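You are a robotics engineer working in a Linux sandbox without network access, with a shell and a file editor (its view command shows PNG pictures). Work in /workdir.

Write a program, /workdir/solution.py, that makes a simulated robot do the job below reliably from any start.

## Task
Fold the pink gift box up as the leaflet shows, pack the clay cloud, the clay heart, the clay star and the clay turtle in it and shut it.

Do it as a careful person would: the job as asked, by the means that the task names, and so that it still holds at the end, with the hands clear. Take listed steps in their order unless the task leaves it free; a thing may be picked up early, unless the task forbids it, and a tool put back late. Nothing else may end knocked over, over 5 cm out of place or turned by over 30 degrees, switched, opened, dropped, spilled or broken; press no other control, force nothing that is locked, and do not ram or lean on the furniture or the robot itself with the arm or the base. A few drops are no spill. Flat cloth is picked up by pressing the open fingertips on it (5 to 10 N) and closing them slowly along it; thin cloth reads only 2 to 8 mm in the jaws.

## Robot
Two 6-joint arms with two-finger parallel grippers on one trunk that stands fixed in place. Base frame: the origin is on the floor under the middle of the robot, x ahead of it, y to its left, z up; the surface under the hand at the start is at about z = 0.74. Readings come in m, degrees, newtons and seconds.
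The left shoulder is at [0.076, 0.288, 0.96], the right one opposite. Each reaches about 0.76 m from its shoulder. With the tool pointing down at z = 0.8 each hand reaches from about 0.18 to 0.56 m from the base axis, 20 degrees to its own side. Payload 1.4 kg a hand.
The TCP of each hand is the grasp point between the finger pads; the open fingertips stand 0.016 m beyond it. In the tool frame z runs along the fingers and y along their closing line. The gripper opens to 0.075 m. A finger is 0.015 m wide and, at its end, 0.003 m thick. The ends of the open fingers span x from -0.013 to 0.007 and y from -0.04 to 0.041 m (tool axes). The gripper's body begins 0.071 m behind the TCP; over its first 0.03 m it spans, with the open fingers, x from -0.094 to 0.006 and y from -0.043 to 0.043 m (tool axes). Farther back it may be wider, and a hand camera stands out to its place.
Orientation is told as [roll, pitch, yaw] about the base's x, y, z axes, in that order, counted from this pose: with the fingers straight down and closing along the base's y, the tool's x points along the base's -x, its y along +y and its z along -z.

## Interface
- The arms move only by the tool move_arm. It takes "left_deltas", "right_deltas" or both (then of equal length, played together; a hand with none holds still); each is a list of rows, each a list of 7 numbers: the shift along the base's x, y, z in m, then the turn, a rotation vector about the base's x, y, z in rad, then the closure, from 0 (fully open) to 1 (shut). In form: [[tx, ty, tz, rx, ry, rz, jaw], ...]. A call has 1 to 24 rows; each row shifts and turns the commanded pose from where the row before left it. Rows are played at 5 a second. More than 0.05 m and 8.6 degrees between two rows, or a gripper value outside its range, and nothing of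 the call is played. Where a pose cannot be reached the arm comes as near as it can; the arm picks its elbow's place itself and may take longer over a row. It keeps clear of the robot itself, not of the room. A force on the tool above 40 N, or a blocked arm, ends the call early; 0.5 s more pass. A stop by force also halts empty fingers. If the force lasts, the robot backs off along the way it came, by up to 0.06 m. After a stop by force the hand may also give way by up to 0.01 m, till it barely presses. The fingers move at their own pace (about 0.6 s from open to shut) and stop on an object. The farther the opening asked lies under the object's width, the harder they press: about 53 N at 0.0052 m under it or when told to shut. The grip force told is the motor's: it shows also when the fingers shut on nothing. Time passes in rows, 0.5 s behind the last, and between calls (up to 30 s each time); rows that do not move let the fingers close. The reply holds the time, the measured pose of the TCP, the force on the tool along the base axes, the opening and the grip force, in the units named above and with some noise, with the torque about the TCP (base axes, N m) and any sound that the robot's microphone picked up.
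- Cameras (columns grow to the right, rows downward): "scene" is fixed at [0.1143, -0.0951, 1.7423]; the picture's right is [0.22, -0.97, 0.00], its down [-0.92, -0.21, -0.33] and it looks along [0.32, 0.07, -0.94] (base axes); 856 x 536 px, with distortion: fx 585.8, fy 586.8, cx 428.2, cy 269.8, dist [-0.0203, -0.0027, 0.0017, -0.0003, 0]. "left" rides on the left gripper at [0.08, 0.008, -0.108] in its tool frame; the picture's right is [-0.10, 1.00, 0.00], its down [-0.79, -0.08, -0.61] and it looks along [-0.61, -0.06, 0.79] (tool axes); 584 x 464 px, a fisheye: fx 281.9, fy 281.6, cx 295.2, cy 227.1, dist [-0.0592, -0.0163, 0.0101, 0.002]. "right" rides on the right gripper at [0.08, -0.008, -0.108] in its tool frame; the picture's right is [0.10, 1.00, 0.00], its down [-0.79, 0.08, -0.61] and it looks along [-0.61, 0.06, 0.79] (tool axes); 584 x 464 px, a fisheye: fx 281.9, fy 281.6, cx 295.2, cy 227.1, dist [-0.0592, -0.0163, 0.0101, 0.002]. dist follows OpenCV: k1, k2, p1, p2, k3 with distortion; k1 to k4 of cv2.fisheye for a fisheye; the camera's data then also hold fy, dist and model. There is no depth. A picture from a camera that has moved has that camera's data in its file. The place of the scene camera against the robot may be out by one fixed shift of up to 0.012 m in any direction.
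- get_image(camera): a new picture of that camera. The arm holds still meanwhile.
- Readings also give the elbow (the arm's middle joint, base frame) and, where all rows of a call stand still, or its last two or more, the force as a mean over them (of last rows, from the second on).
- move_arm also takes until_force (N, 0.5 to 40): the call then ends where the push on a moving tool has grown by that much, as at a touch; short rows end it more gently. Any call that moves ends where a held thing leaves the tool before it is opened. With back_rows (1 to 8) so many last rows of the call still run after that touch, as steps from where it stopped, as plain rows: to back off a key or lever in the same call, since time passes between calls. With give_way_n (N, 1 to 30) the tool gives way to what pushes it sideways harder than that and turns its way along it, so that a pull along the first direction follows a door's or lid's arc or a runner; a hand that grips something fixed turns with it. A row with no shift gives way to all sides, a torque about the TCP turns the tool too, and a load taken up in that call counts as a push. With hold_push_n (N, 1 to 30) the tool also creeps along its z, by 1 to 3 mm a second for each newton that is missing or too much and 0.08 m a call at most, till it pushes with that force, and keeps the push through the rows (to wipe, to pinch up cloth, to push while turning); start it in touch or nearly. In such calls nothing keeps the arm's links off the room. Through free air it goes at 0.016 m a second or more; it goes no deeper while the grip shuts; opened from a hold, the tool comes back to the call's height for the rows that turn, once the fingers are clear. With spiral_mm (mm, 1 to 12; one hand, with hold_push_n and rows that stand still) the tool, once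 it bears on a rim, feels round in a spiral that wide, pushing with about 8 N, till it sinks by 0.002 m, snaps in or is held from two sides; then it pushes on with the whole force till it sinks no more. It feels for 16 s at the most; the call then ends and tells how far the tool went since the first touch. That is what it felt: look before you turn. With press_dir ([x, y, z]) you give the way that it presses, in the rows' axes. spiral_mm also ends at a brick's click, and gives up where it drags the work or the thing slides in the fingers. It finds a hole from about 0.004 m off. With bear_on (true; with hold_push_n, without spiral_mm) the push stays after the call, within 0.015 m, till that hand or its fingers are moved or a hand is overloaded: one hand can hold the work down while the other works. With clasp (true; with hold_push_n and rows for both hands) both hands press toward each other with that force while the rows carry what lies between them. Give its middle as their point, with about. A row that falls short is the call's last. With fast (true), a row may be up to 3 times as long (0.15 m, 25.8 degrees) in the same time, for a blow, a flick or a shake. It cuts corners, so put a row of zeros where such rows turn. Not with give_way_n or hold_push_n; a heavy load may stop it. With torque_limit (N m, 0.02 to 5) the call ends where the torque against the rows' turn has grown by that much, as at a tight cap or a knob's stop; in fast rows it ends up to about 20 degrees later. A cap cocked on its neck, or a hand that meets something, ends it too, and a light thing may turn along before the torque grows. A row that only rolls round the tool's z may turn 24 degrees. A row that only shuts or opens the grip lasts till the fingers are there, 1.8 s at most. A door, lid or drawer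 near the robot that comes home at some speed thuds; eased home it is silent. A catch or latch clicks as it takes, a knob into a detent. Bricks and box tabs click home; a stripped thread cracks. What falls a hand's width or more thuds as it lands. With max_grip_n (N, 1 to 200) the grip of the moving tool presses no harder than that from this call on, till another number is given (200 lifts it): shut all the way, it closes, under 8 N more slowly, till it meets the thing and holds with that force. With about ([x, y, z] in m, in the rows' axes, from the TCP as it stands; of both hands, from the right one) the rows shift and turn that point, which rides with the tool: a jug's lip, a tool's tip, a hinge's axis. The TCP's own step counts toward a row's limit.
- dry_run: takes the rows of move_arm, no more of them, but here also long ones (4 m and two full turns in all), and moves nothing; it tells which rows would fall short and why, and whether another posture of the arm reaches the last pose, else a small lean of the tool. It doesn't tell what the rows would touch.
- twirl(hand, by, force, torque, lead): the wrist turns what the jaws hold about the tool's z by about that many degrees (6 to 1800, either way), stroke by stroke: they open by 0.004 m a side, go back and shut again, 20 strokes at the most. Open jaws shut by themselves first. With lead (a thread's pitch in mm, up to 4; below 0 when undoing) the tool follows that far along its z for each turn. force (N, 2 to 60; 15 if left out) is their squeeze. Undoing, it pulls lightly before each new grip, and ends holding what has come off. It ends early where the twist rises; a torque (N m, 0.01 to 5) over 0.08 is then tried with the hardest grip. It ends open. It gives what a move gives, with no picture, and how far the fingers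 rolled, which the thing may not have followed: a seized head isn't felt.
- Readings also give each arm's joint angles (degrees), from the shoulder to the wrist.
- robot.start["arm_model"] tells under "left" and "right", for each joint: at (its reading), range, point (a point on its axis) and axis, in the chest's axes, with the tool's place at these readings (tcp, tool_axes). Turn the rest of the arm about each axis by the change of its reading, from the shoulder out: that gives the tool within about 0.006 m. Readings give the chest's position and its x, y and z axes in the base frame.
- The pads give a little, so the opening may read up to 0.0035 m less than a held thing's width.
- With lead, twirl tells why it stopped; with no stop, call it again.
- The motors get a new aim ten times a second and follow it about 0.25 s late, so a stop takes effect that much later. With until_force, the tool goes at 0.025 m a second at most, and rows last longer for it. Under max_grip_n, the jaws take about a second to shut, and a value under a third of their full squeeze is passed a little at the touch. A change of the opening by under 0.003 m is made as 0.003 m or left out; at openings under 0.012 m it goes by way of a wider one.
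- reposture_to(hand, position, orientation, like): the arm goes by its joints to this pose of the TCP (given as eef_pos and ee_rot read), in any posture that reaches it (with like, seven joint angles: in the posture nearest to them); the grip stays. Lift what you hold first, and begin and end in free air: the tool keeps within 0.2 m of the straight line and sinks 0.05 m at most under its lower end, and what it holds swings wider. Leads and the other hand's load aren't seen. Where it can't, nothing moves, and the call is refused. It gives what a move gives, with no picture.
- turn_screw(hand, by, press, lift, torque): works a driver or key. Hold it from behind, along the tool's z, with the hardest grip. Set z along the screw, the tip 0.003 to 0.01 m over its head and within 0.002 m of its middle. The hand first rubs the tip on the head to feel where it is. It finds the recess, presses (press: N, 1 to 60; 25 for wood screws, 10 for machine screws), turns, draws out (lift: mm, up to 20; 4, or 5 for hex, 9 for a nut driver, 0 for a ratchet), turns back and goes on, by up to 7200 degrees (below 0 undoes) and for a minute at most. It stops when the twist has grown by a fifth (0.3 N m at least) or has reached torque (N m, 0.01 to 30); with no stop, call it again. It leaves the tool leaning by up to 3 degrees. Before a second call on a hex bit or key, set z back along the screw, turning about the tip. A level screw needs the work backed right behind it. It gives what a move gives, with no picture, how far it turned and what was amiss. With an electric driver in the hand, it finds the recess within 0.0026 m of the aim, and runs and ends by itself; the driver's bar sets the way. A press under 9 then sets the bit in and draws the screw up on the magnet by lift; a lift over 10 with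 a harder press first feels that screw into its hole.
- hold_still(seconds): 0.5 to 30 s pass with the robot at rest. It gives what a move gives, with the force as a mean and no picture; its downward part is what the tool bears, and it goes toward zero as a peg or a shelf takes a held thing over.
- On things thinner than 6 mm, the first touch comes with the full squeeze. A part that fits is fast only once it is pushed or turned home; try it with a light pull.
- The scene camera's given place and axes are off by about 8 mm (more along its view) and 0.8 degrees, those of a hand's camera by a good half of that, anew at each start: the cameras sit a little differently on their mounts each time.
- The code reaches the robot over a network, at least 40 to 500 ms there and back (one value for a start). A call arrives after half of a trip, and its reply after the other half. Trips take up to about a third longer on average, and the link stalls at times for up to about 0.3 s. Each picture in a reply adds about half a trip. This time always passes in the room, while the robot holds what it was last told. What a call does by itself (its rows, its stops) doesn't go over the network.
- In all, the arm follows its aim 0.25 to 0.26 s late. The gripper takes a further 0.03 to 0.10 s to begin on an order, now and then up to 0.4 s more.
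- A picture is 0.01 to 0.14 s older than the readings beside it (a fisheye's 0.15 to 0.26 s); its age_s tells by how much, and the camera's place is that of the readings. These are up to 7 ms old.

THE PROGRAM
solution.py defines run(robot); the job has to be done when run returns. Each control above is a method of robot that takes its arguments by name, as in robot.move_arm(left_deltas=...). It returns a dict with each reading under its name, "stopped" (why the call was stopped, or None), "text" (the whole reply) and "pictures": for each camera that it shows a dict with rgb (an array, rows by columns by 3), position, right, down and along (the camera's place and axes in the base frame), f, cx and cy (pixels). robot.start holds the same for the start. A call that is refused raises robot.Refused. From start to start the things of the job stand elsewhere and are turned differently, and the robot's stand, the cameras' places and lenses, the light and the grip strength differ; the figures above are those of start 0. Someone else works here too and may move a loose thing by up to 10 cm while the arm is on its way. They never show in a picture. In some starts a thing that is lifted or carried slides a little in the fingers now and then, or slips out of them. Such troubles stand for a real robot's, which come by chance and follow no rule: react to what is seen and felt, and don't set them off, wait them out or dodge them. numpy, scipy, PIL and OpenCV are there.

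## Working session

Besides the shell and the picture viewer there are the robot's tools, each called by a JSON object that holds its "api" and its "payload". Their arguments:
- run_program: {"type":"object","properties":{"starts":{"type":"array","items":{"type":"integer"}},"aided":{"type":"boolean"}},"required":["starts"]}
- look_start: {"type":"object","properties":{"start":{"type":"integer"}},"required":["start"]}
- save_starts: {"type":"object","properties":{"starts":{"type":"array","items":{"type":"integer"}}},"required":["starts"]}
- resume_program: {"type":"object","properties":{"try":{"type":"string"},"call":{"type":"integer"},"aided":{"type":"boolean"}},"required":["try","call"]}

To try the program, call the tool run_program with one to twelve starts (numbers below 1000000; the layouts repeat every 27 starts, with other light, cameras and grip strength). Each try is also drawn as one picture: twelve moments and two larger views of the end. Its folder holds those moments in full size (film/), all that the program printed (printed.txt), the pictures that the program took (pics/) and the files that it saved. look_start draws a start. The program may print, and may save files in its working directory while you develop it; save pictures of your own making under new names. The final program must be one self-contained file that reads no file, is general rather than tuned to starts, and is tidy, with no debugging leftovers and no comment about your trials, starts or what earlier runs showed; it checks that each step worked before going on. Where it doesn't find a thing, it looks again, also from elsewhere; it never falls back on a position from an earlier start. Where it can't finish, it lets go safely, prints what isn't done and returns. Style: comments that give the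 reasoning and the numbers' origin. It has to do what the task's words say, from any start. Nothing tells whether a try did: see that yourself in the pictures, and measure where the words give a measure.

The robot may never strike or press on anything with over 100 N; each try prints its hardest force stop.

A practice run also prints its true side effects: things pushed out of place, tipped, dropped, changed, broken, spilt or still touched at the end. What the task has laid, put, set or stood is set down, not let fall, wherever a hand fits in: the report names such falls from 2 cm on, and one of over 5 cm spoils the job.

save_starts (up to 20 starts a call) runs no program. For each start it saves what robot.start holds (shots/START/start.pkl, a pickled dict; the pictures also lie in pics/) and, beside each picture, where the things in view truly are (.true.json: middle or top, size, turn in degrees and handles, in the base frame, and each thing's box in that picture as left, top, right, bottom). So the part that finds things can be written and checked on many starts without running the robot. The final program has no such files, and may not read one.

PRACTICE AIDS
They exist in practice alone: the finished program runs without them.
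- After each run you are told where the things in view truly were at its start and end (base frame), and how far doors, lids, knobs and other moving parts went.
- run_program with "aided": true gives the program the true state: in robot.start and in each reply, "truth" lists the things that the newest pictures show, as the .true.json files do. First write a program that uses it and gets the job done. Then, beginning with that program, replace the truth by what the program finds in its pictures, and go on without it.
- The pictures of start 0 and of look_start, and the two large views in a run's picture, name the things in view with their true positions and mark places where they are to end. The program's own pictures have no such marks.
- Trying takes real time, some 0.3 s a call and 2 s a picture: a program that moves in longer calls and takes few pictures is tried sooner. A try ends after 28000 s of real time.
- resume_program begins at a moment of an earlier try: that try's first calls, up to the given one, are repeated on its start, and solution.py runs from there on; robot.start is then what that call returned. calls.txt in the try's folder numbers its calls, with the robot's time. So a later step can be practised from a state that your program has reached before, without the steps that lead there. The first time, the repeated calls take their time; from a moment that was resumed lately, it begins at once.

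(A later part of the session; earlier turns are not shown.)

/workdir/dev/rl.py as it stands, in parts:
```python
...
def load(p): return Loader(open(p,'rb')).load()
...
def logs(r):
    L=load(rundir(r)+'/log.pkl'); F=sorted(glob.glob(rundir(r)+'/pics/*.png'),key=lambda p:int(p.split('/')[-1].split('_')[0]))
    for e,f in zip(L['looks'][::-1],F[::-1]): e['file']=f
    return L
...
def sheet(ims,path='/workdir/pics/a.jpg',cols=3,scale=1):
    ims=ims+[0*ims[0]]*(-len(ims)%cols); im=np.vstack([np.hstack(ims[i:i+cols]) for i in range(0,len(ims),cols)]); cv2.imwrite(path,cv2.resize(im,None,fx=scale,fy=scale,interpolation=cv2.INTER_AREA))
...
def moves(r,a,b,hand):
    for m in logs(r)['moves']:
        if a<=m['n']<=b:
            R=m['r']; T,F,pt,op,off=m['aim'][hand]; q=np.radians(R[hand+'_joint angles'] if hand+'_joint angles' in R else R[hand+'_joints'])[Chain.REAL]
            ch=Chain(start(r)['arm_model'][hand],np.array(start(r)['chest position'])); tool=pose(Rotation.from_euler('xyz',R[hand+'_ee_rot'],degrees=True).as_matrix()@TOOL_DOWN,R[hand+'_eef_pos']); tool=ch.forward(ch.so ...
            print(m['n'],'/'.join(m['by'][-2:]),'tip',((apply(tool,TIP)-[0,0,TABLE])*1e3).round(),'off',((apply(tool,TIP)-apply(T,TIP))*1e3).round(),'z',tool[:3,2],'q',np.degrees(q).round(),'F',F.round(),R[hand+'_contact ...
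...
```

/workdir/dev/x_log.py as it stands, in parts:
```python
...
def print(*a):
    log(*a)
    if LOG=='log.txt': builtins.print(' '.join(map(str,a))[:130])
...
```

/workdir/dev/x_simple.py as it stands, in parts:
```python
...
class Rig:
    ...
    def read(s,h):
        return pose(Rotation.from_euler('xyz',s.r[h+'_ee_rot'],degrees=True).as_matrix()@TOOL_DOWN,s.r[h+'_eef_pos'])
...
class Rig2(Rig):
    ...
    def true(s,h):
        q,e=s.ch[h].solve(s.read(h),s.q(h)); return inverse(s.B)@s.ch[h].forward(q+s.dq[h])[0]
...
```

```bash
cd /workdir; cat > /tmp/a.py <<'E'
exec(open('/workdir/dev/rl.py').read())
for r,a,b,h in [('063_start2',96,103,'right'),('063_start2',120,129,'right'),('063_start4',70,79,None),('063_start4',94,102,None),('063_start1',100,109,None),('063_start8',170,180,None),('063_start19',60,69,None),('063_start5',60,68,None),('063_start8',96,104,None)]:
    L=logs(r)
    if h is None:
        h=[e['cam'] for e in L['looks'] if e['n']<=b][-1]
    print(r,h, [ (e['n'],e['cam']) for e in L['looks'] if a-3<=e['n']<=b])
    moves(r,a,b,h)
E
python /tmp/a.py | cut -c1-200
```

```text
063_start2 right [(95, 'right'), (98, 'right')]
96 look_at/travel tip [ 575. -256.   58.] off [1. 1. 2.] z [ 0.28 -0.   -0.96] q [ 8. 56. 59. 46. 94.  6.] F [0. 0. 0.] [-6.3, -2.1, -0.4] op 70.0 g 0.1
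97 g/wait tip [ 575. -256.   58.] off [1. 1. 2.] z [ 0.28 -0.   -0.96] q [ 9. 56. 59. 46. 94.  6.] F [0. 0. 0.] [-6.7, -1.8, 0.8] op 70.0 g 0.0
99 put_aside/carry tip [ 577. -255.   25.] off [-2.  0.  1.] z [ 0.28 -0.   -0.96] q [ 9. 59. 60. 42. 94.  6.] F [0. 0. 0.] [-3.3, -1.6, 1.4] op 70.0 g 0.0
100 carry/touch_down tip [ 578. -254.    2.] off [-1.  1.  0.] z [ 0.27 -0.   -0.96] q [ 9. 62. 61. 39. 94.  6.] F [ 0.  0. -3.] [-3.1, -1.2, 4.8] op 70.0 g 0.0
101 carry/touch_down tip [ 584. -254.    9.] off [5. 1. 7.] z [ 0.29  0.   -0.96] q [ 9. 62. 60. 39. 94.  6.] F [0. 0. 0.] [-3.8, -0.9, -1.2] op 70.0 g 0.1
102 carry/jaws tip [ 589. -252.   17.] off [11.  3. 15.] z [ 0.31  0.   -0.95] q [ 9. 61. 59. 39. 94.  6.] F [0. 0. 0.] [-3.1, -1.0, 1.2] op 0.0 g 12.3
103 g/wait tip [ 589. -252.   16.] off [11.  3. 15.] z [ 0.31  0.   -0.95] q [ 9. 61. 59. 39. 94.  6.] F [0. 0. 0.] [-4.0, -0.7, 0.2] op 0.0 g 12.3
063_start2 right [(117, 'right'), (121, 'right')]
120 g/wait tip [ 583. -250.   58.] off [1. 1. 2.] z [ 0.28 -0.   -0.96] q [ 9. 59. 53. 48. 94.  6.] F [0. 0. 0.] [-5.8, -1.1, -0.4] op 71.6 g 0.2
122 put_aside/carry tip [ 584. -251.   26.] off [1. 2. 2.] z [ 0.28  0.   -0.96] q [ 9. 61. 56. 43. 94.  6.] F [0. 0. 0.] [-1.3, 0.0, 0.5] op 71.6 g 0.0
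123 carry/settle tip [ 583. -253.   19.] off [-1. -0. -4.] z [ 0.27 -0.   -0.96] q [ 9. 63. 55. 44. 94.  6.] F [0. 0. 0.] [1.1, 0.2, 0.2] op 71.6 g 0.1
124 carry/settle tip [ 583. -253.   19.] off [-1. -1. -5.] z [ 0.27 -0.   -0.96] q [ 9. 63. 55. 44. 94.  6.] F [0. 0. 0.] [4.5, 1.4, -0.6] op 71.6 g 0.0
125 carry/settle tip [ 582. -253.   19.] off [-2. -1. -4.] z [ 0.27 -0.   -0.96] q [ 9. 62. 55. 44. 94.  6.] F [0. 0. 0.] [5.4, 1.1, -0.8] op 71.6 g 0.0
126 carry/touch_down tip [ 582. -253.    2.] off [-2. -1.  0.] z [ 0.27  0.   -0.96] q [ 9. 63. 58. 40. 94.  6.] F [ 0.  0. -3.] [-0.2, 1.1, 3.9] op 71.6 g 0.1
127 carry/touch_down tip [ 583. -254.    4.] off [-1. -1.  3.] z [ 0.28  0.   -0.96] q [ 9. 63. 58. 40. 94.  6.] F [0. 0. 0.] [-1.8, -0.5, -0.1] op 71.6 g 0.0
128 carry/jaws tip [ 593. -253.   15.] off [ 9. -1. 14.] z [ 0.31  0.   -0.95] q [ 9. 63. 56. 40. 94.  6.] F [0. 0. 0.] [-0.5, 0.1, 0.0] op 0.0 g 11.7
129 g/wait tip [ 593. -253.   15.] off [ 9. -1. 14.] z [ 0.31  0.   -0.95] q [ 9. 63. 56. 40. 94.  6.] F [0. 0. 0.] [0.1, -0.6, 1.2] op 0.0 g 11.9
063_start4 right [(71, 'right'), (74, 'right')]
70 g/wait tip [ 486. -124.   68.] off [-0. -2. -8.] z [ 0.46 -0.02 -0.89] q [ 23.  35.  98.  26. 101.  26.] F [0. 0. 0.] [-0.3, -0.2, -2.0] op 44.5 g 0.0
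72 look_at/travel tip [ 444. -129.   51.] off [-0. -1.  1.] z [ 0.  0. -1.] q [21. 51. 72. 61. 88. 10.] F [0. 0. 0.] [-4.3, -1.2, -0.3] op 69.5 g 0.2
73 g/wait tip [ 444. -129.   51.] off [-0. -1.  1.] z [ 0.  0. -1.] q [21. 51. 72. 61. 88. 10.] F [0. 0. 0.] [-4.3, -0.3, 0.3] op 69.5 g 0.1
75 put_aside/carry tip [ 445. -132.   21.] off [-0. -0. -1.] z [ 0.  0. -1.] q [21. 54. 74. 57. 88. 10.] F [0. 0. 0.] [-1.6, 0.0, 1.6] op 69.5 g 0.1
76 carry/touch_down tip [ 446. -132.   -0.] off [ 0. -1. -0.] z [ 0.  0. -1.] q [21. 56. 75. 53. 88. 10.] F [ 0.  0. -3.] [0.4, 1.3, 5.4] op 69.5 g 0.1
77 carry/touch_down tip [ 444. -132.    1.] off [-1. -1.  1.] z [-0.01  0.   -1.  ] q [21. 56. 74. 54. 88. 10.] F [0. 0. 0.] [2.9, 1.6, -0.4] op 69.5 g 0.1
78 carry/jaws tip [ 445. -132.    2.] off [-0. -1.  2.] z [-0.01  0.   -1.  ] q [21. 56. 74. 54. 88. 10.] F [0. 0. 0.] [0.2, 0.3, -0.6] op 19.2 g 0.1
79 g/wait tip [ 445. -132.    2.] off [-0. -1.  2.] z [-0.01  0.   -1.  ] q [21. 56. 74. 54. 88. 10.] F [0. 0. 0.] [-1.7, -0.5, 0.0] op 0.0 g 29.4
063_start4 right [(93, 'right'), (97, 'right')]
94 park/travel tip [ 251. -320.  209.] off [ 1.  0. -1.] z [ 0.09 -0.01 -1.  ] q [ -8. -12. 119.  73.  88.   5.] F [0. 0. 0.] [1.7, 0.0, 0.5] op 75.0 g 0.0
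95 look_at/travel tip [ 469. -122.   50.] off [ 2.  2. -0.] z [ 0.01  0.01 -1.  ] q [16. 51. 72. 61. 88. 65.] F [0. 0. 0.] [-3.7, -1.6, 0.6] op 69.0 g 0.1
96 g/wait tip [ 469. -122.   50.] off [ 2.  3. -0.] z [ 0.01  0.01 -1.  ] q [16. 51. 72. 61. 88. 65.] F [0. 0. 0.] [-3.8, -0.4, 0.2] op 69.0 g 0.1
98 put_aside/carry tip [ 475. -120.   25.] off [3. 3. 3.] z [ 0.01  0.01 -1.  ] q [16. 54. 72. 57. 88. 65.] F [0. 0. 0.] [-1.1, -0.8, 0.9] op 69.0 g 0.0
99 carry/settle tip [ 472. -122.   21.] off [ 1.  1. -1.] z [ 0. -0. -1.] q [16. 55. 72. 57. 88. 65.] F [0. 0. 0.] [1.2, 0.4, 0.7] op 69.0 g 0.0
100 carry/touch_down tip [ 472. -122.   -0.] off [ 1. -0. -0.] z [ 0.01 -0.01 -1.  ] q [16. 57. 74. 54. 88. 65.] F [ 0.  0. -3.] [1.3, -0.2, 6.0] op 69.0 g 0.0
101 carry/touch_down tip [ 472. -121.    1.] off [1. 1. 1.] z [ 0.  0. -1.] q [16. 57. 74. 54. 88. 66.] F [0. 0. 0.] [2.6, 0.7, -0.4] op 69.0 g 0.0
102 carry/jaws tip [ 475. -120.    3.] off [3. 3. 3.] z [ 0.01  0.01 -1.  ] q [16. 57. 73. 54. 88. 66.] F [0. 0. 0.] [-1.0, -0.1, 0.5] op 12.6 g 0.1
063_start1 right [(97, 'left'), (101, 'right')]
100 g/wait tip [ 586. -284.   58.] off [-0.  3.  2.] z [ 0.27  0.08 -0.96] q [  0.  59.  53.  54.  86. -10.] F [0. 0. 0.] [-5.2, 0.2, -0.4] op 70.0 g 0.1
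102 put_aside/carry tip [ 587. -284.   25.] off [-1.  3.  1.] z [ 0.27  0.08 -0.96] q [  0.  63.  54.  49.  86. -11.] F [0. 0. 0.] [0.0, -0.8, 0.8] op 70.0 g 0.0
103 carry/settle tip [ 587. -288.   21.] off [-2. -1. -3.] z [ 0.26  0.07 -0.96] q [  0.  63.  54.  49.  87. -10.] F [0. 0. 0.] [-4.9, 0.9, -0.2] op 70.0 g 0.0
104 carry/settle tip [ 589. -288.   23.] off [-0. -1. -1.] z [ 0.27  0.07 -0.96] q [  0.  63.  54.  49.  86. -10.] F [0. 0. 0.] [-4.7, 1.1, 0.7] op 70.0 g 0.1
105 carry/touch_down tip [ 589. -287.    0.] off [ 0. -1. -2.] z [ 0.27  0.07 -0.96] q [  0.  65.  55.  46.  86. -10.] F [ 0.  0. -3.] [-4.1, -0.3, 4.2] op 70.0 g 0.1
106 carry/touch_down tip [ 592. -286.    2.] off [3. 1. 2.] z [ 0.28  0.07 -0.96] q [  0.  65.  55.  45.  86. -10.] F [0. 0. 0.] [-0.4, 0.2, -1.4] op 70.0 g 0.0
107 carry/jaws tip [ 596. -287.    5.] off [7. 0. 5.] z [ 0.29  0.08 -0.95] q [  0.  65.  54.  45.  86. -10.] F [0. 0. 0.] [0.0, 1.2, 1.6] op 35.3 g 11.0
108 g/wait tip [ 596. -287.    5.] off [7. 0. 5.] z [ 0.29  0.08 -0.95] q [  0.  65.  54.  45.  86. -10.] F [0. 0. 0.] [-0.2, 1.5, 1.3] op 35.3 g 10.6
109 put_aside/carry tip [ 591. -287.   28.] off [ 2. -0. -4.] z [ 0.27  0.07 -0.96] q [  0.  64.  52.  50.  86. -10.] F [0. 0. 0.] [-4.9, 0.0, 0.9] op 2.6 g 0.0
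063_start8 left [(167, 'right'), (171, 'left')]
170 g/wait tip [261. -61.  49.] off [-3. -7. -1.] z [-0.01 -0.01 -1.  ] q [ 61.  49.  75.  55.  88. -11.] F [0. 0. 0.] [-2.0, 4.0, 0.8] op 70.2 g 0.0
172 put_aside/carry tip [258. -51.  20.] off [-4. -4. -2.] z [-0.01 -0.   -1.  ] q [ 61.  50.  81.  50.  88. -11.] F [0. 0. 0.] [-0.6, 0.8, 2.1] op 70.2 g 0.0
173 carry/settle tip [260. -44.  17.] off [-1.  3. -5.] z [-0.01  0.01 -1.  ] q [ 60.  50.  82.  49.  88. -12.] F [0. 0. 0.] [0.8, -2.2, -0.8] op 70.2 g 0.1
174 carry/settle tip [262. -45.  20.] off [ 0.  2. -2.] z [-0.01  0.01 -1.  ] q [ 60.  50.  81.  50.  88. -12.] F [0. 0. 0.] [-1.2, 1.5, -2.0] op 70.2 g 0.0
175 carry/settle tip [262. -48.  20.] off [ 0. -1. -2.] z [ 0. -0. -1.] q [ 60.  49.  82.  49.  88. -11.] F [0. 0. 0.] [2.6, -3.6, -0.1] op 70.2 g 0.0
176 carry/touch_down tip [262. -50.   2.] off [ 0. -2.  2.] z [ 0.01 -0.01 -1.  ] q [ 60.  51.  83.  45.  88. -11.] F [ 0.  0. -3.] [-0.5, 2.8, 3.6] op 70.2 g 0.0
177 carry/touch_down tip [263. -51.   7.] off [ 1. -4.  7.] z [ 0.01 -0.01 -1.  ] q [ 60.  51.  82.  46.  88. -11.] F [0. 0. 0.] [1.8, -2.1, -0.9] op 70.2 g 0.1
178 carry/jaws tip [263. -52.   7.] off [ 2. -5.  7.] z [ 0.01 -0.01 -1.  ] q [ 60.  51.  82.  46.  88. -11.] F [0. 0. 0.] [-0.3, 0.5, 1.0] op 35.9 g 8.2
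179 g/wait tip [263. -52.   7.] off [ 2. -5.  7.] z [ 0.01 -0.01 -1.  ] q [ 60.  51.  82.  47.  88. -11.] F [0. 0. 0.] [0.2, 0.8, 1.2] op 35.9 g 8.2
180 put_aside/carry tip [264. -49.  32.] off [ 2. -2.  2.] z [ 0.01 -0.01 -1.  ] q [ 60.  48.  81.  50.  88. -11.] F [0. 0. 0.] [0.5, -1.9, 0.5] op 4.7 g 0.1
063_start19 right [(57, 'left'), (61, 'right')]
60 g/wait tip [ 467. -162.   51.] off [-2.  0.  1.] z [ 0.    0.01 -1.  ] q [14. 52. 70. 59. 89. 30.] F [0. 0. 0.] [-4.8, -0.4, 1.1] op 70.1 g 0.1
62 put_aside/carry tip [ 469. -161.   23.] off [-0.  1.  1.] z [ 0.01  0.   -1.  ] q [14. 54. 72. 54. 89. 31.] F [0. 0. 0.] [0.5, -0.8, 0.9] op 70.1 g 0.0
63 carry/touch_down tip [ 470. -162.   -0.] off [ 0.  1. -0.] z [ 0.01 -0.   -1.  ] q [14. 57. 72. 51. 89. 31.] F [ 0.  0. -3.] [1.4, -0.5, 6.2] op 70.1 g 0.1
64 carry/touch_down tip [ 468. -162.    1.] off [-1.  1.  2.] z [-0. -0. -1.] q [14. 57. 72. 52. 89. 31.] F [0. 0. 0.] [-2.9, -1.1, -0.6] op 70.1 g 0.0
65 carry/jaws tip [ 469. -160.    2.] off [0. 2. 3.] z [ 0.  0. -1.] q [14. 57. 72. 52. 89. 31.] F [0. 0. 0.] [1.1, 0.3, 0.8] op 35.5 g 12.7
66 g/wait tip [ 469. -160.    2.] off [0. 2. 3.] z [ 0.  0. -1.] q [14. 57. 72. 52. 89. 31.] F [0. 0. 0.] [1.3, -0.6, -0.4] op 35.5 g 14.1
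67 put_aside/carry tip [ 467. -161.   27.] off [-2.  2. -3.] z [-0.01  0.   -1.  ] q [14. 55. 70. 57. 89. 31.] F [0. 0. 0.] [-3.5, -1.8, -1.6] op 35.5 g 12.9
68 carry/travel tip [391. -79.  27.] off [ 72. -86.  -3.] z [-0.01  0.   -1.  ] q [ 36.  47.  84.  50.  88. -35.] F [0. 0. 0.] [4.9, 3.3, -1.0] op 35.5 g 13.5
69 carry/travel tip [349. -26.  27.] off [ 30. -33.  -3.] z [-0.01  0.   -1.  ] q [ 48.  42.  93.  46.  88. -73.] F [0. 0. 0.] [0.2, 1.4, -1.5] op 24.7 g 0.0
063_start5 right [(57, 'left'), (61, 'right')]
60 g/wait tip [ 545. -169.   51.] off [3. 1. 1.] z [ 0.01  0.   -1.  ] q [10. 62. 51. 68. 90. 86.] F [0. 0. 0.] [-1.0, -0.9, 0.2] op 70.1 g 0.0
62 put_aside/carry tip [ 550. -169.   20.] off [-1.  1. -2.] z [-0.  0. -1.] q [ 10.  63.  56.  63.  89. 101.] F [0. 0. 0.] [1.1, -0.5, 1.7] op 70.1 g 0.0
63 carry/settle tip [ 550. -170.   21.] off [-2.  0. -1.] z [-0.01 -0.   -1.  ] q [ 10.  63.  56.  63.  89. 101.] F [0. 0. 0.] [-4.6, -1.0, -0.1] op 70.1 g 0.0
64 carry/settle tip [ 550. -170.   21.] off [-1.  0. -1.] z [-0. -0. -1.] q [ 10.  63.  56.  63.  89. 101.] F [0. 0. 0.] [-0.4, -0.7, -0.8] op 70.1 g 0.1
65 carry/touch_down tip [ 550. -171.   -2.] off [-1. -1. -2.] z [-0.   -0.01 -1.  ] q [ 10.  65.  57.  60.  89. 101.] F [ 0.  0. -3.] [-3.8, -1.3, 4.2] op 69.9 g 0.1
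66 carry/touch_down tip [ 555. -168.    1.] off [4. 2. 3.] z [ 0.02  0.01 -1.  ] q [ 10.  65.  56.  59.  89. 101.] F [0. 0. 0.] [4.2, 0.5, -1.4] op 70.1 g 0.1
67 carry/jaws tip [ 558. -166.    4.] off [7. 4. 6.] z [ 0.02  0.01 -1.  ] q [ 10.  65.  56.  59.  89. 101.] F [0. 0. 0.] [-1.9, 0.6, 0.1] op 0.0 g 29.1
68 g/wait tip [ 558. -166.    4.] off [7. 4. 6.] z [ 0.02  0.01 -1.  ] q [ 10.  65.  56.  59.  89. 101.] F [0. 0. 0.] [-2.0, -0.2, -0.4] op 0.0 g 29.7
063_start8 left [(93, 'right'), (97, 'left')]
96 g/wait tip [ 311. -103.   52.] off [ 1. -5.  2.] z [ 0.   -0.02 -1.  ] q [52. 57. 60. 63. 87. 70.] F [0. 0. 0.] [-1.9, 2.5, 0.0] op 69.8 g 0.1
98 put_aside/carry tip [ 309. -102.   23.] off [-2. -2.  1.] z [-0. -0. -1.] q [52. 59. 62. 58. 87. 71.] F [0. 0. 0.] [0.6, 0.4, 0.8] op 69.8 g 0.1
99 carry/settle tip [ 311. -100.   21.] off [ 0.  0. -1.] z [-0. -0. -1.] q [52. 59. 62. 58. 87. 70.] F [0. 0. 0.] [0.1, -0.2, 1.1] op 69.8 g 0.2
100 carry/touch_down tip [311. -99.   0.] off [1. 1. 0.] z [-0. -0. -1.] q [52. 61. 64. 55. 88. 70.] F [ 0.  0. -3.] [1.3, -1.8, 6.2] op 69.4 g 0.1
101 carry/touch_down tip [ 312. -103.    3.] off [ 2. -2.  3.] z [ 0.   -0.01 -1.  ] q [52. 61. 63. 55. 87. 70.] F [0. 0. 0.] [-3.2, 4.0, 1.3] op 69.8 g 0.2
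102 carry/jaws tip [ 314. -105.    7.] off [ 4. -5.  7.] z [ 0.   -0.02 -1.  ] q [52. 61. 62. 56. 87. 70.] F [0. 0. 0.] [-1.2, 0.3, 0.9] op 28.1 g 9.2
103 g/wait tip [ 314. -105.    7.] off [ 4. -5.  7.] z [ 0.   -0.02 -1.  ] q [52. 61. 62. 56. 87. 70.] F [0. 0. 0.] [-0.1, 0.1, 1.3] op 28.1 g 9.2
104 put_aside/carry tip [ 309. -100.   26.] off [-1.  0. -4.] z [-0.01  0.   -1.  ] q [52. 59. 61. 60. 87. 70.] F [0. 0. 0.] [0.0, -0.4, 0.2] op 0.8 g 0.1
```

```bash
cd /workdir; cat src/c_arm.py
```

```text
# ---------------------------------------------------------------------------
# The arms
# ---------------------------------------------------------------------------
OPEN = 0.075
TIP = np.array([0.0, 0.0, 0.016])  # between the fingers' ends, in tool axes
GAINS = np.array([80, 80, 80, 10, 10, 10.0])  # N m per rad by which a joint yields
LAG = np.radians([0.3, 0.55, 0.55, 0.4, 0.42, 0.38])  # how far friction keeps a joint behind
STAND = (0.18, 0.93)  # the plate that the arms stand on ends at this x and lies under this z
# The parts of a hand that stick out most, as balls: camera, the body's corners, motor, wrist, fingertips.
BULK = np.array([(0.085, 0, -0.112, 0.022), *[(x, y, -0.086, 0.016) for x in (-0.08, -0.008) for y in (-0.028, 0.028)],
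                 (-0.044, 0, -0.14, 0.034), (-0.044, 0, -0.185, 0.042), (0, 0, -0.02, 0.01)])


def hand_balls(opening, tool=np.eye(4)):
    """The gripper as balls (x, y, z, radius)."""
    balls = []
    for depth in (0.001, 0.012, 0.026, 0.042, 0.06, 0.076):
        # A finger is a pyramid: its back slants by 45 degrees, its outer face by 16.
        radius = 0.0015 + 0.145 * depth
        for x in np.linspace(0.006 - radius, radius - 0.009 - depth, 2 + int(depth / 0.018)):
            balls += [(x, s * (opening / 2 + radius), TIP[2] - depth, radius) for s in (1, -1)]
    balls += [(x, y, -0.086, 0.016) for x in (-0.08, -0.056, -0.032, -0.008) for y in (-0.028, 0, 0.028)]
    balls += [(-0.044, 0, z, 0.034) for z in (-0.115, -0.14, -0.166)]  # the motor
    balls += [(x, 0, -0.115, 0.01) for x in (0, 0.02, 0.04, 0.06)] + [BULK[0]]  # the camera on its stalk
    return moved(np.array(balls), tool)


def moved(balls, frame):
    return np.column_stack([apply(frame, balls[:, :3]), balls[:, 3]])


def apart(balls, others):
    return (cdist(balls[:, :3], others[:, :3]) - balls[:, 3:] - others[:, 3]).min(initial=1)


def from_stand(points):
    return np.maximum(points[..., 0] - STAND[0], points[..., 2] - STAND[1])


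def backed(tool, distance):
    return tool @ shift([0, 0, -distance])


class Aim:
    """A pose of the tool, the force that a point of it is to put on the world there, and the jaws' opening."""

    def __init__(self, tool, force=(0, 0, 0), point=TIP, opening=None):
        self.tool, self.force, self.point = tool, np.array(force, float), np.array(point, float)
        self.opening = opening

    def toward(self, other, share):
        opening = None if other.opening is None else self.opening + share * (other.opening - self.opening)
        return Aim(between(self.tool, other.tool, share), self.force + share * (other.force - self.force),
                   other.point, opening)

    def within(self, frame):
        """This aim, which was given in the axes of a frame."""
        return Aim(frame @ self.tool, frame[:3, :3] @ self.force, self.point, self.opening)

    def pushing(self, force):
        return Aim(self.tool, force, self.point, self.opening)


class Arm:
    def __init__(self, name, start):
        self.name = name
        self.side = 1 if name == "left" else -1
        self.chain = Chain(start["arm_model"][name], np.array(start["chest position"]))
        self.offsets = np.zeros(6)  # true joints minus read joints
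        self.trim = np.zeros(6)  # what the command needs besides, as learnt from the readings
        self.note(start)
        self.mount = inverse(self.reading) @ View(start["pictures"][name]).frame
        self.wanted_opening = OPEN
        self.restart(self.reading)
        self.doubts = []

    def note(self, reply):
        angles = Rotation.from_euler("xyz", reply[self.name + "_ee_rot"], degrees=True)
        self.reading = pose(angles.as_matrix() @ TOOL_DOWN, reply[self.name + "_eef_pos"])
        self.joints = self.chain.solve(self.reading)[0]
        self.opening, self.grip = reply[self.name + "_opening"], reply[self.name + "_gripper_force"]

    def restart(self, command):
        """After a stop, the next rows count from about this pose."""
        self.command = command
        self.goal = self.loaded = self.joints
        self.way = np.zeros(6)
        self.force, self.point = np.zeros(3), TIP
        self.doubts = [1, 1, 1 / 2, 1 / 3]

    def rebase(self):
        """In free air the tool is where it was sent. That shows it if the robot has cut rows short unnoticed."""
        miss = gap(self.chain.forward(self.goal)[0], self.reading)
        if norm(miss * [1, 1, 1, 0.2, 0.2, 0.2]) > 0.011:
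            self.doubts = [1, 1 / 2, 1 / 3]
        if self.doubts:
            miss *= self.doubts.pop(0)
            self.command = pose(turn(miss[3:]) @ self.command[:3, :3], self.command[:3, 3] + miss[:3])

    @property
    def tool(self):
        return self.chain.forward(self.joints + self.offsets)[0]

    @property
    def aim(self):
        return Aim(self.chain.forward(self.goal + self.offsets)[0], self.force, self.point, self.wanted_opening)

    def solve(self, tool):
        """True joints for a pose, and the degrees to spare; the robot limits the joints as it reads them."""
        joints, spare = self.chain.solve(tool)
        read = joints - self.offsets
        room = np.minimum(np.minimum(joints, read) - self.chain.low, self.chain.high - np.maximum(joints, read))
        return joints, np.minimum(spare, np.degrees(room.min(-1)))

    def spare(self, tool):
        return self.solve(tool)[1]

    def bearing(self, aim):
        """The joints to ask for: beyond the aim by what they yield under its force."""
        joints = self.chain.solve(aim.tool)[0]
        return joints - self.offsets + self.chain.jacobian(joints, apply(aim.tool, aim.point)) @ aim.force / GAINS

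    def command_for(self, aim):
        """The pose to ask for next. It is ahead by what the joints' friction takes."""
        self.goal, self.force, self.point = self.chain.solve(aim.tool)[0] - self.offsets, aim.force, aim.point
        if aim.opening is not None:
            self.wanted_opening = aim.opening
        loaded = self.bearing(aim)
        self.way = np.clip(self.way + (loaded - self.loaded) / np.radians(0.25), -1, 1)
        self.loaded = loaded
        return self.chain.forward(np.clip(loaded + self.trim + LAG * self.way, self.chain.low, self.chain.high))[0]

    def balls(self, joints=None, hand=None):
        """The whole arm as balls, at these true joints or where it was sent."""
        tool, (shoulder, elbow, wrist, centre), axes = self.chain.forward(
            self.goal + self.offsets if joints is None else joints)
        links = np.vstack([np.linspace(shoulder, elbow, 5)[2:], np.linspace(elbow, wrist, 6)[1:],
                           (wrist + centre) / 2])
        # The motor of the fifth joint sticks out along its axis, to 0.1 m from the wrist's centre.
        motor = np.array([[0, 0.048], [0, 0.071], [0.25, 0.071]]) @ [wrist - centre, -axes[4]] + centre
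        return np.vstack([moved(hand_balls(self.wanted_opening) if hand is None else hand, tool),
                          np.column_stack([links, np.full(len(links), 0.042)]), np.column_stack([motor, [0.034] * 3])])


def route(arm, end, clearance, margin=0.02):
    """Joint waypoints to the end; near its ends a route may be as tight as they are."""
    chain, start = arm.chain, arm.goal + arm.offsets
    ends = [(joints, clearance(joints)) for joints in (start, end)]
    levers = np.array([0.45, 0.45, 0.4, 0.25, 0.2, 0.12])  # m of the hand's way for each rad

    def length(*path):
        return norm(np.diff(path, axis=0) * levers).sum()

    def free(a, b):
        count = int(length(a, b) / 0.012) + 1
        for share in sorted(np.arange(1, count + 1) / count, key=lambda share: abs(share - 0.5)):
            joints = a + share * (b - a)
            if clearance(joints) < min(margin, *(tight - 0.002 + 0.15 * length(joints, q) for q, tight in ends)):
                return False
        return True

    def exits(joints):
        """The pose itself, and places straight back from it or above it that can be had freely."""
        tool = chain.forward(joints)[0]
        found = [[joints]]
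        for way in (UP, -tool[:3, 2]):
            path = [joints]
            for distance in (0.02, 0.05, 0.09, 0.14):
                farther, spare = arm.solve(shift(way * distance) @ tool)
                if spare < 3 or not free(path[-1], farther):
                    break
                path = path + [farther]
                found.append(path)
        return found

    outs, ins = exits(start), [path[::-1] for path in exits(end)]
    for out, back in sorted(itertools.product(outs, ins), key=lambda pair: length(*pair[0], *pair[1])):
        if free(out[-1], back[0]):
            return out + back
    # Else trees grow from both ends till they meet.
    chance = np.random.default_rng(0)
    for attempt in range(500):
        out, back = outs[chance.integers(len(outs))], ins[chance.integers(len(ins))]
        via = out[-1] + chance.random() * (back[0] - out[-1]) + chance.normal(size=6) * (0.03 + attempt / 6000) / levers
        if (via < chain.low).any() or (via > chain.high).any() or arm.spare(chain.forward(via)[0]) < 5 \
                or clearance(via) < margin:
            continue
        out, back = min(outs, key=lambda path: length(path[-1], via)), min(ins, key=lambda path: length(via, path[0]))
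        there, onward = free(out[-1], via), free(via, back[0])
        outs += [out + [via]] * there
        ins += [[via] + back] * onward
        if there and onward:
            path, shorter = out + [via] + back, [start]
            while len(path) > 1:
                path = path[next((n for n in range(len(path) - 1, 1, -1) if free(path[0], path[n])), 1):]
                shorter.append(path[0])
            return shorter
    if margin > 0.006:
        return route(arm, end, clearance, margin / 2)
    raise Trouble(f"no free way for the {arm.name} arm")


class Rig:
    """Both arms, moved by aims in the true base frame."""

    def __init__(self, robot):
        self.robot = robot
        self.left, self.right = self.arms = Arm("left", robot.start), Arm("right", robot.start)
        self.heard = ""

    def other(self, arm):
        return self.right if arm is self.left else self.left

    def move(self, paths, step=0.012, rest=0, **options):
        """Takes each arm through its aims, in step with the other; step is the way per row in m."""
        paths = {arm: aims if isinstance(aims, list) else [aims] for arm, aims in paths.items()}
        for arm, aims in paths.items():
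            if arm.spare(np.array([aim.tool for aim in aims])).min() < -3:
                raise Trouble(f"the {arm.name} hand cannot reach that far")
        rows = {arm: [] for arm in paths}
        for number in range(max(map(len, paths.values()))):
            legs = {arm: (arm.aim, aims[min(number, len(aims) - 1)]) for arm, aims in paths.items()}
            count = 1 + int(max(max(norm(gap(a.tool, b.tool) * [1, 1, 1, 0.15, 0.15, 0.15]) / step,
                                    norm(b.force - a.force) / 8) for a, b in legs.values()))
            for share in np.arange(1, count + 1) / count:
                self.add_rows(rows, {arm: arm.command_for(a.toward(b, share)) for arm, (a, b) in legs.items()})
        for _ in range(rest):
            self.add_rows(rows, {arm: arm.command for arm in paths})
        self.play(rows, options)

    @staticmethod
    def add_rows(rows, commands):
        """Rows are kept as pairs of the pose that they start from and their seven numbers."""
        deltas = {arm: gap(arm.command, command) for arm, command in commands.items()}
        # A row may be 0.05 m and 0.15 rad long.
        count = 1 + int(max(max(norm(d[:3]) / 0.049, norm(d[3:]) / 0.148) for d in deltas.values()))
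        for arm, delta in deltas.items():
            row = [*map(float, delta / count), float(np.clip(1 - arm.wanted_opening / OPEN, 0, 1))]
            rows[arm] += [(between(arm.command, commands[arm], n / count), row) for n in range(count)]
            arm.command = commands[arm]

    def play(self, rows, options):
        total = len(next(iter(rows.values())))
        size = -(-total // -(-total // 24))
        for first in range(0, total, size):
            try:
                reply = self.robot.move_arm(
                    **{arm.name + "_deltas": [row for _, row in rows[arm][first:first + size]] for arm in rows}, **options)
                why, played = reply["stopped"] or next((key for key in reply if "out of reach" in key), None), first + size
            except self.robot.Refused as refusal:
                reply, why, played = self.robot.hold_still(seconds=0.5), str(refusal), first
            self.note(reply)
            if why:
                for arm in self.arms if reply["stopped"] else rows:
                    arm.restart(arm.reading if reply["stopped"] else rows[arm][played][0] if played < total else arm.command)
                raise Trouble(why)

    def note(self, reply):
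        self.heard += reply.get("heard") or ""
        for arm in self.arms:
            arm.note(reply)

    def wait(self, seconds):
        self.note(self.robot.hold_still(seconds=seconds))

    def settle(self, arm, within=0.0015):
        """In free air: brings the fingertips nearer to their aim than friction left them."""
        for _ in range(3):
            if norm(apply(arm.tool, TIP) - apply(arm.aim.tool, TIP)) < within:
                return
            miss = np.clip(arm.goal - arm.joints, -0.02, 0.02)
            way = np.where(np.abs(miss) > np.radians(0.15), np.sign(miss), arm.way)
            # A joint that turns back gets only part of what friction may take, so that it does not overshoot.
            arm.way, arm.trim = way, np.clip(arm.trim + miss - 0.5 * LAG * (way - arm.way), -0.03, 0.03)
            self.move({arm: arm.aim}, rest=1)

    def jaws(self, arm, opening, **options):
        arm.wanted_opening = opening
        self.move({arm: arm.aim}, rest=3, **options)

    def loosely(self, arm, aims, **options):
        """A move in which card slides between the fingers. The robot stops at that as at a lost load; then go on."""
        other = self.other(arm)
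        paths, hold = {arm: aims}, other.aim
        for left in (2, 1, 0):
            try:
                return self.move(paths, **options)
            except Trouble as trouble:
                if "left the tool" not in str(trouble) or not left:
                    raise
                paths = {arm: aims[-1] if isinstance(aims, list) else aims, other: hold}

    def steer(self, arm, aim, force, most=15.0):
        """Takes a fingertip to its aim against a load, by pushing harder while it lags; gives the force it took."""
        for _ in range(3):
            self.loosely(arm, aim.pushing(force), step=0.008)
            place = apply(aim.tool, aim.point)
            miss = place - apply(arm.tool, aim.point)
            if norm(miss) < 0.002:
                break
            levers = arm.chain.jacobian(arm.joints + arm.offsets, place)
            force = force + 0.7 * np.linalg.solve(levers.T / GAINS @ levers, miss)
            force *= min(1, most / norm(force))
        return force
```

```bash
cd /workdir; cat > /tmp/a.py <<'E'
exec(open('/workdir/dev/rl.py').read())
ims=[]
for r,n in [('063_start4',74),('063_start4',97),('063_start4',121),('063_start5',61),('063_start19',61),('063_start1',101),('063_start8',171),('063_start8',97),('063_start2',121)]:
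    L=logs(r); e=[e for e in L['looks'] if e['n']<=n and e['cam']!='scene'][-1]
    im=cv2.imread(e['file'])[140:380,140:440]; im=cv2.resize(im,None,fx=1.7,fy=1.7,interpolation=cv2.INTER_CUBIC); cv2.putText(im,'%s %d'%(r,e['n']),(4,18),0,.6,(0,255,255),2); ims.append(im)
sheet(ims)
E
python /tmp/a.py; python - <<'E'
import json
d=json.load(open('/workdir/shots/4/pics/000_scene.true.json'))
for t in (d if isinstance(d,list) else d['things']):
    if 'clay' in t['name']: print(t)
E
```

```text
{'name': 'clay cloud', 'centre': [0.352, 0.308, 0.749], 'size': [0.053, 0.031, 0.018], 'yaw': -136.0, 'tilt': 0, 'foot_top_z': [0.74, 0.758], 'box': [324, 257, 340, 276]}
{'name': 'clay heart', 'centre': [0.331, 0.42, 0.749], 'size': [0.038, 0.038, 0.018], 'yaw': -89.0, 'tilt': 0, 'foot_top_z': [0.74, 0.758], 'box': [277, 257, 294, 273]}
{'name': 'clay star', 'centre': [0.572, -0.137, 0.749], 'size': [0.039, 0.038, 0.018], 'yaw': 153.0, 'tilt': 0, 'foot_top_z': [0.74, 0.757], 'box': [521, 212, 537, 225]}
{'name': 'clay turtle', 'centre': [0.294, -0.099, 0.749], 'size': [0.032, 0.038, 0.018], 'yaw': -35.0, 'tilt': 0, 'foot_top_z': [0.74, 0.758], 'box': [496, 311, 513, 328]}
```

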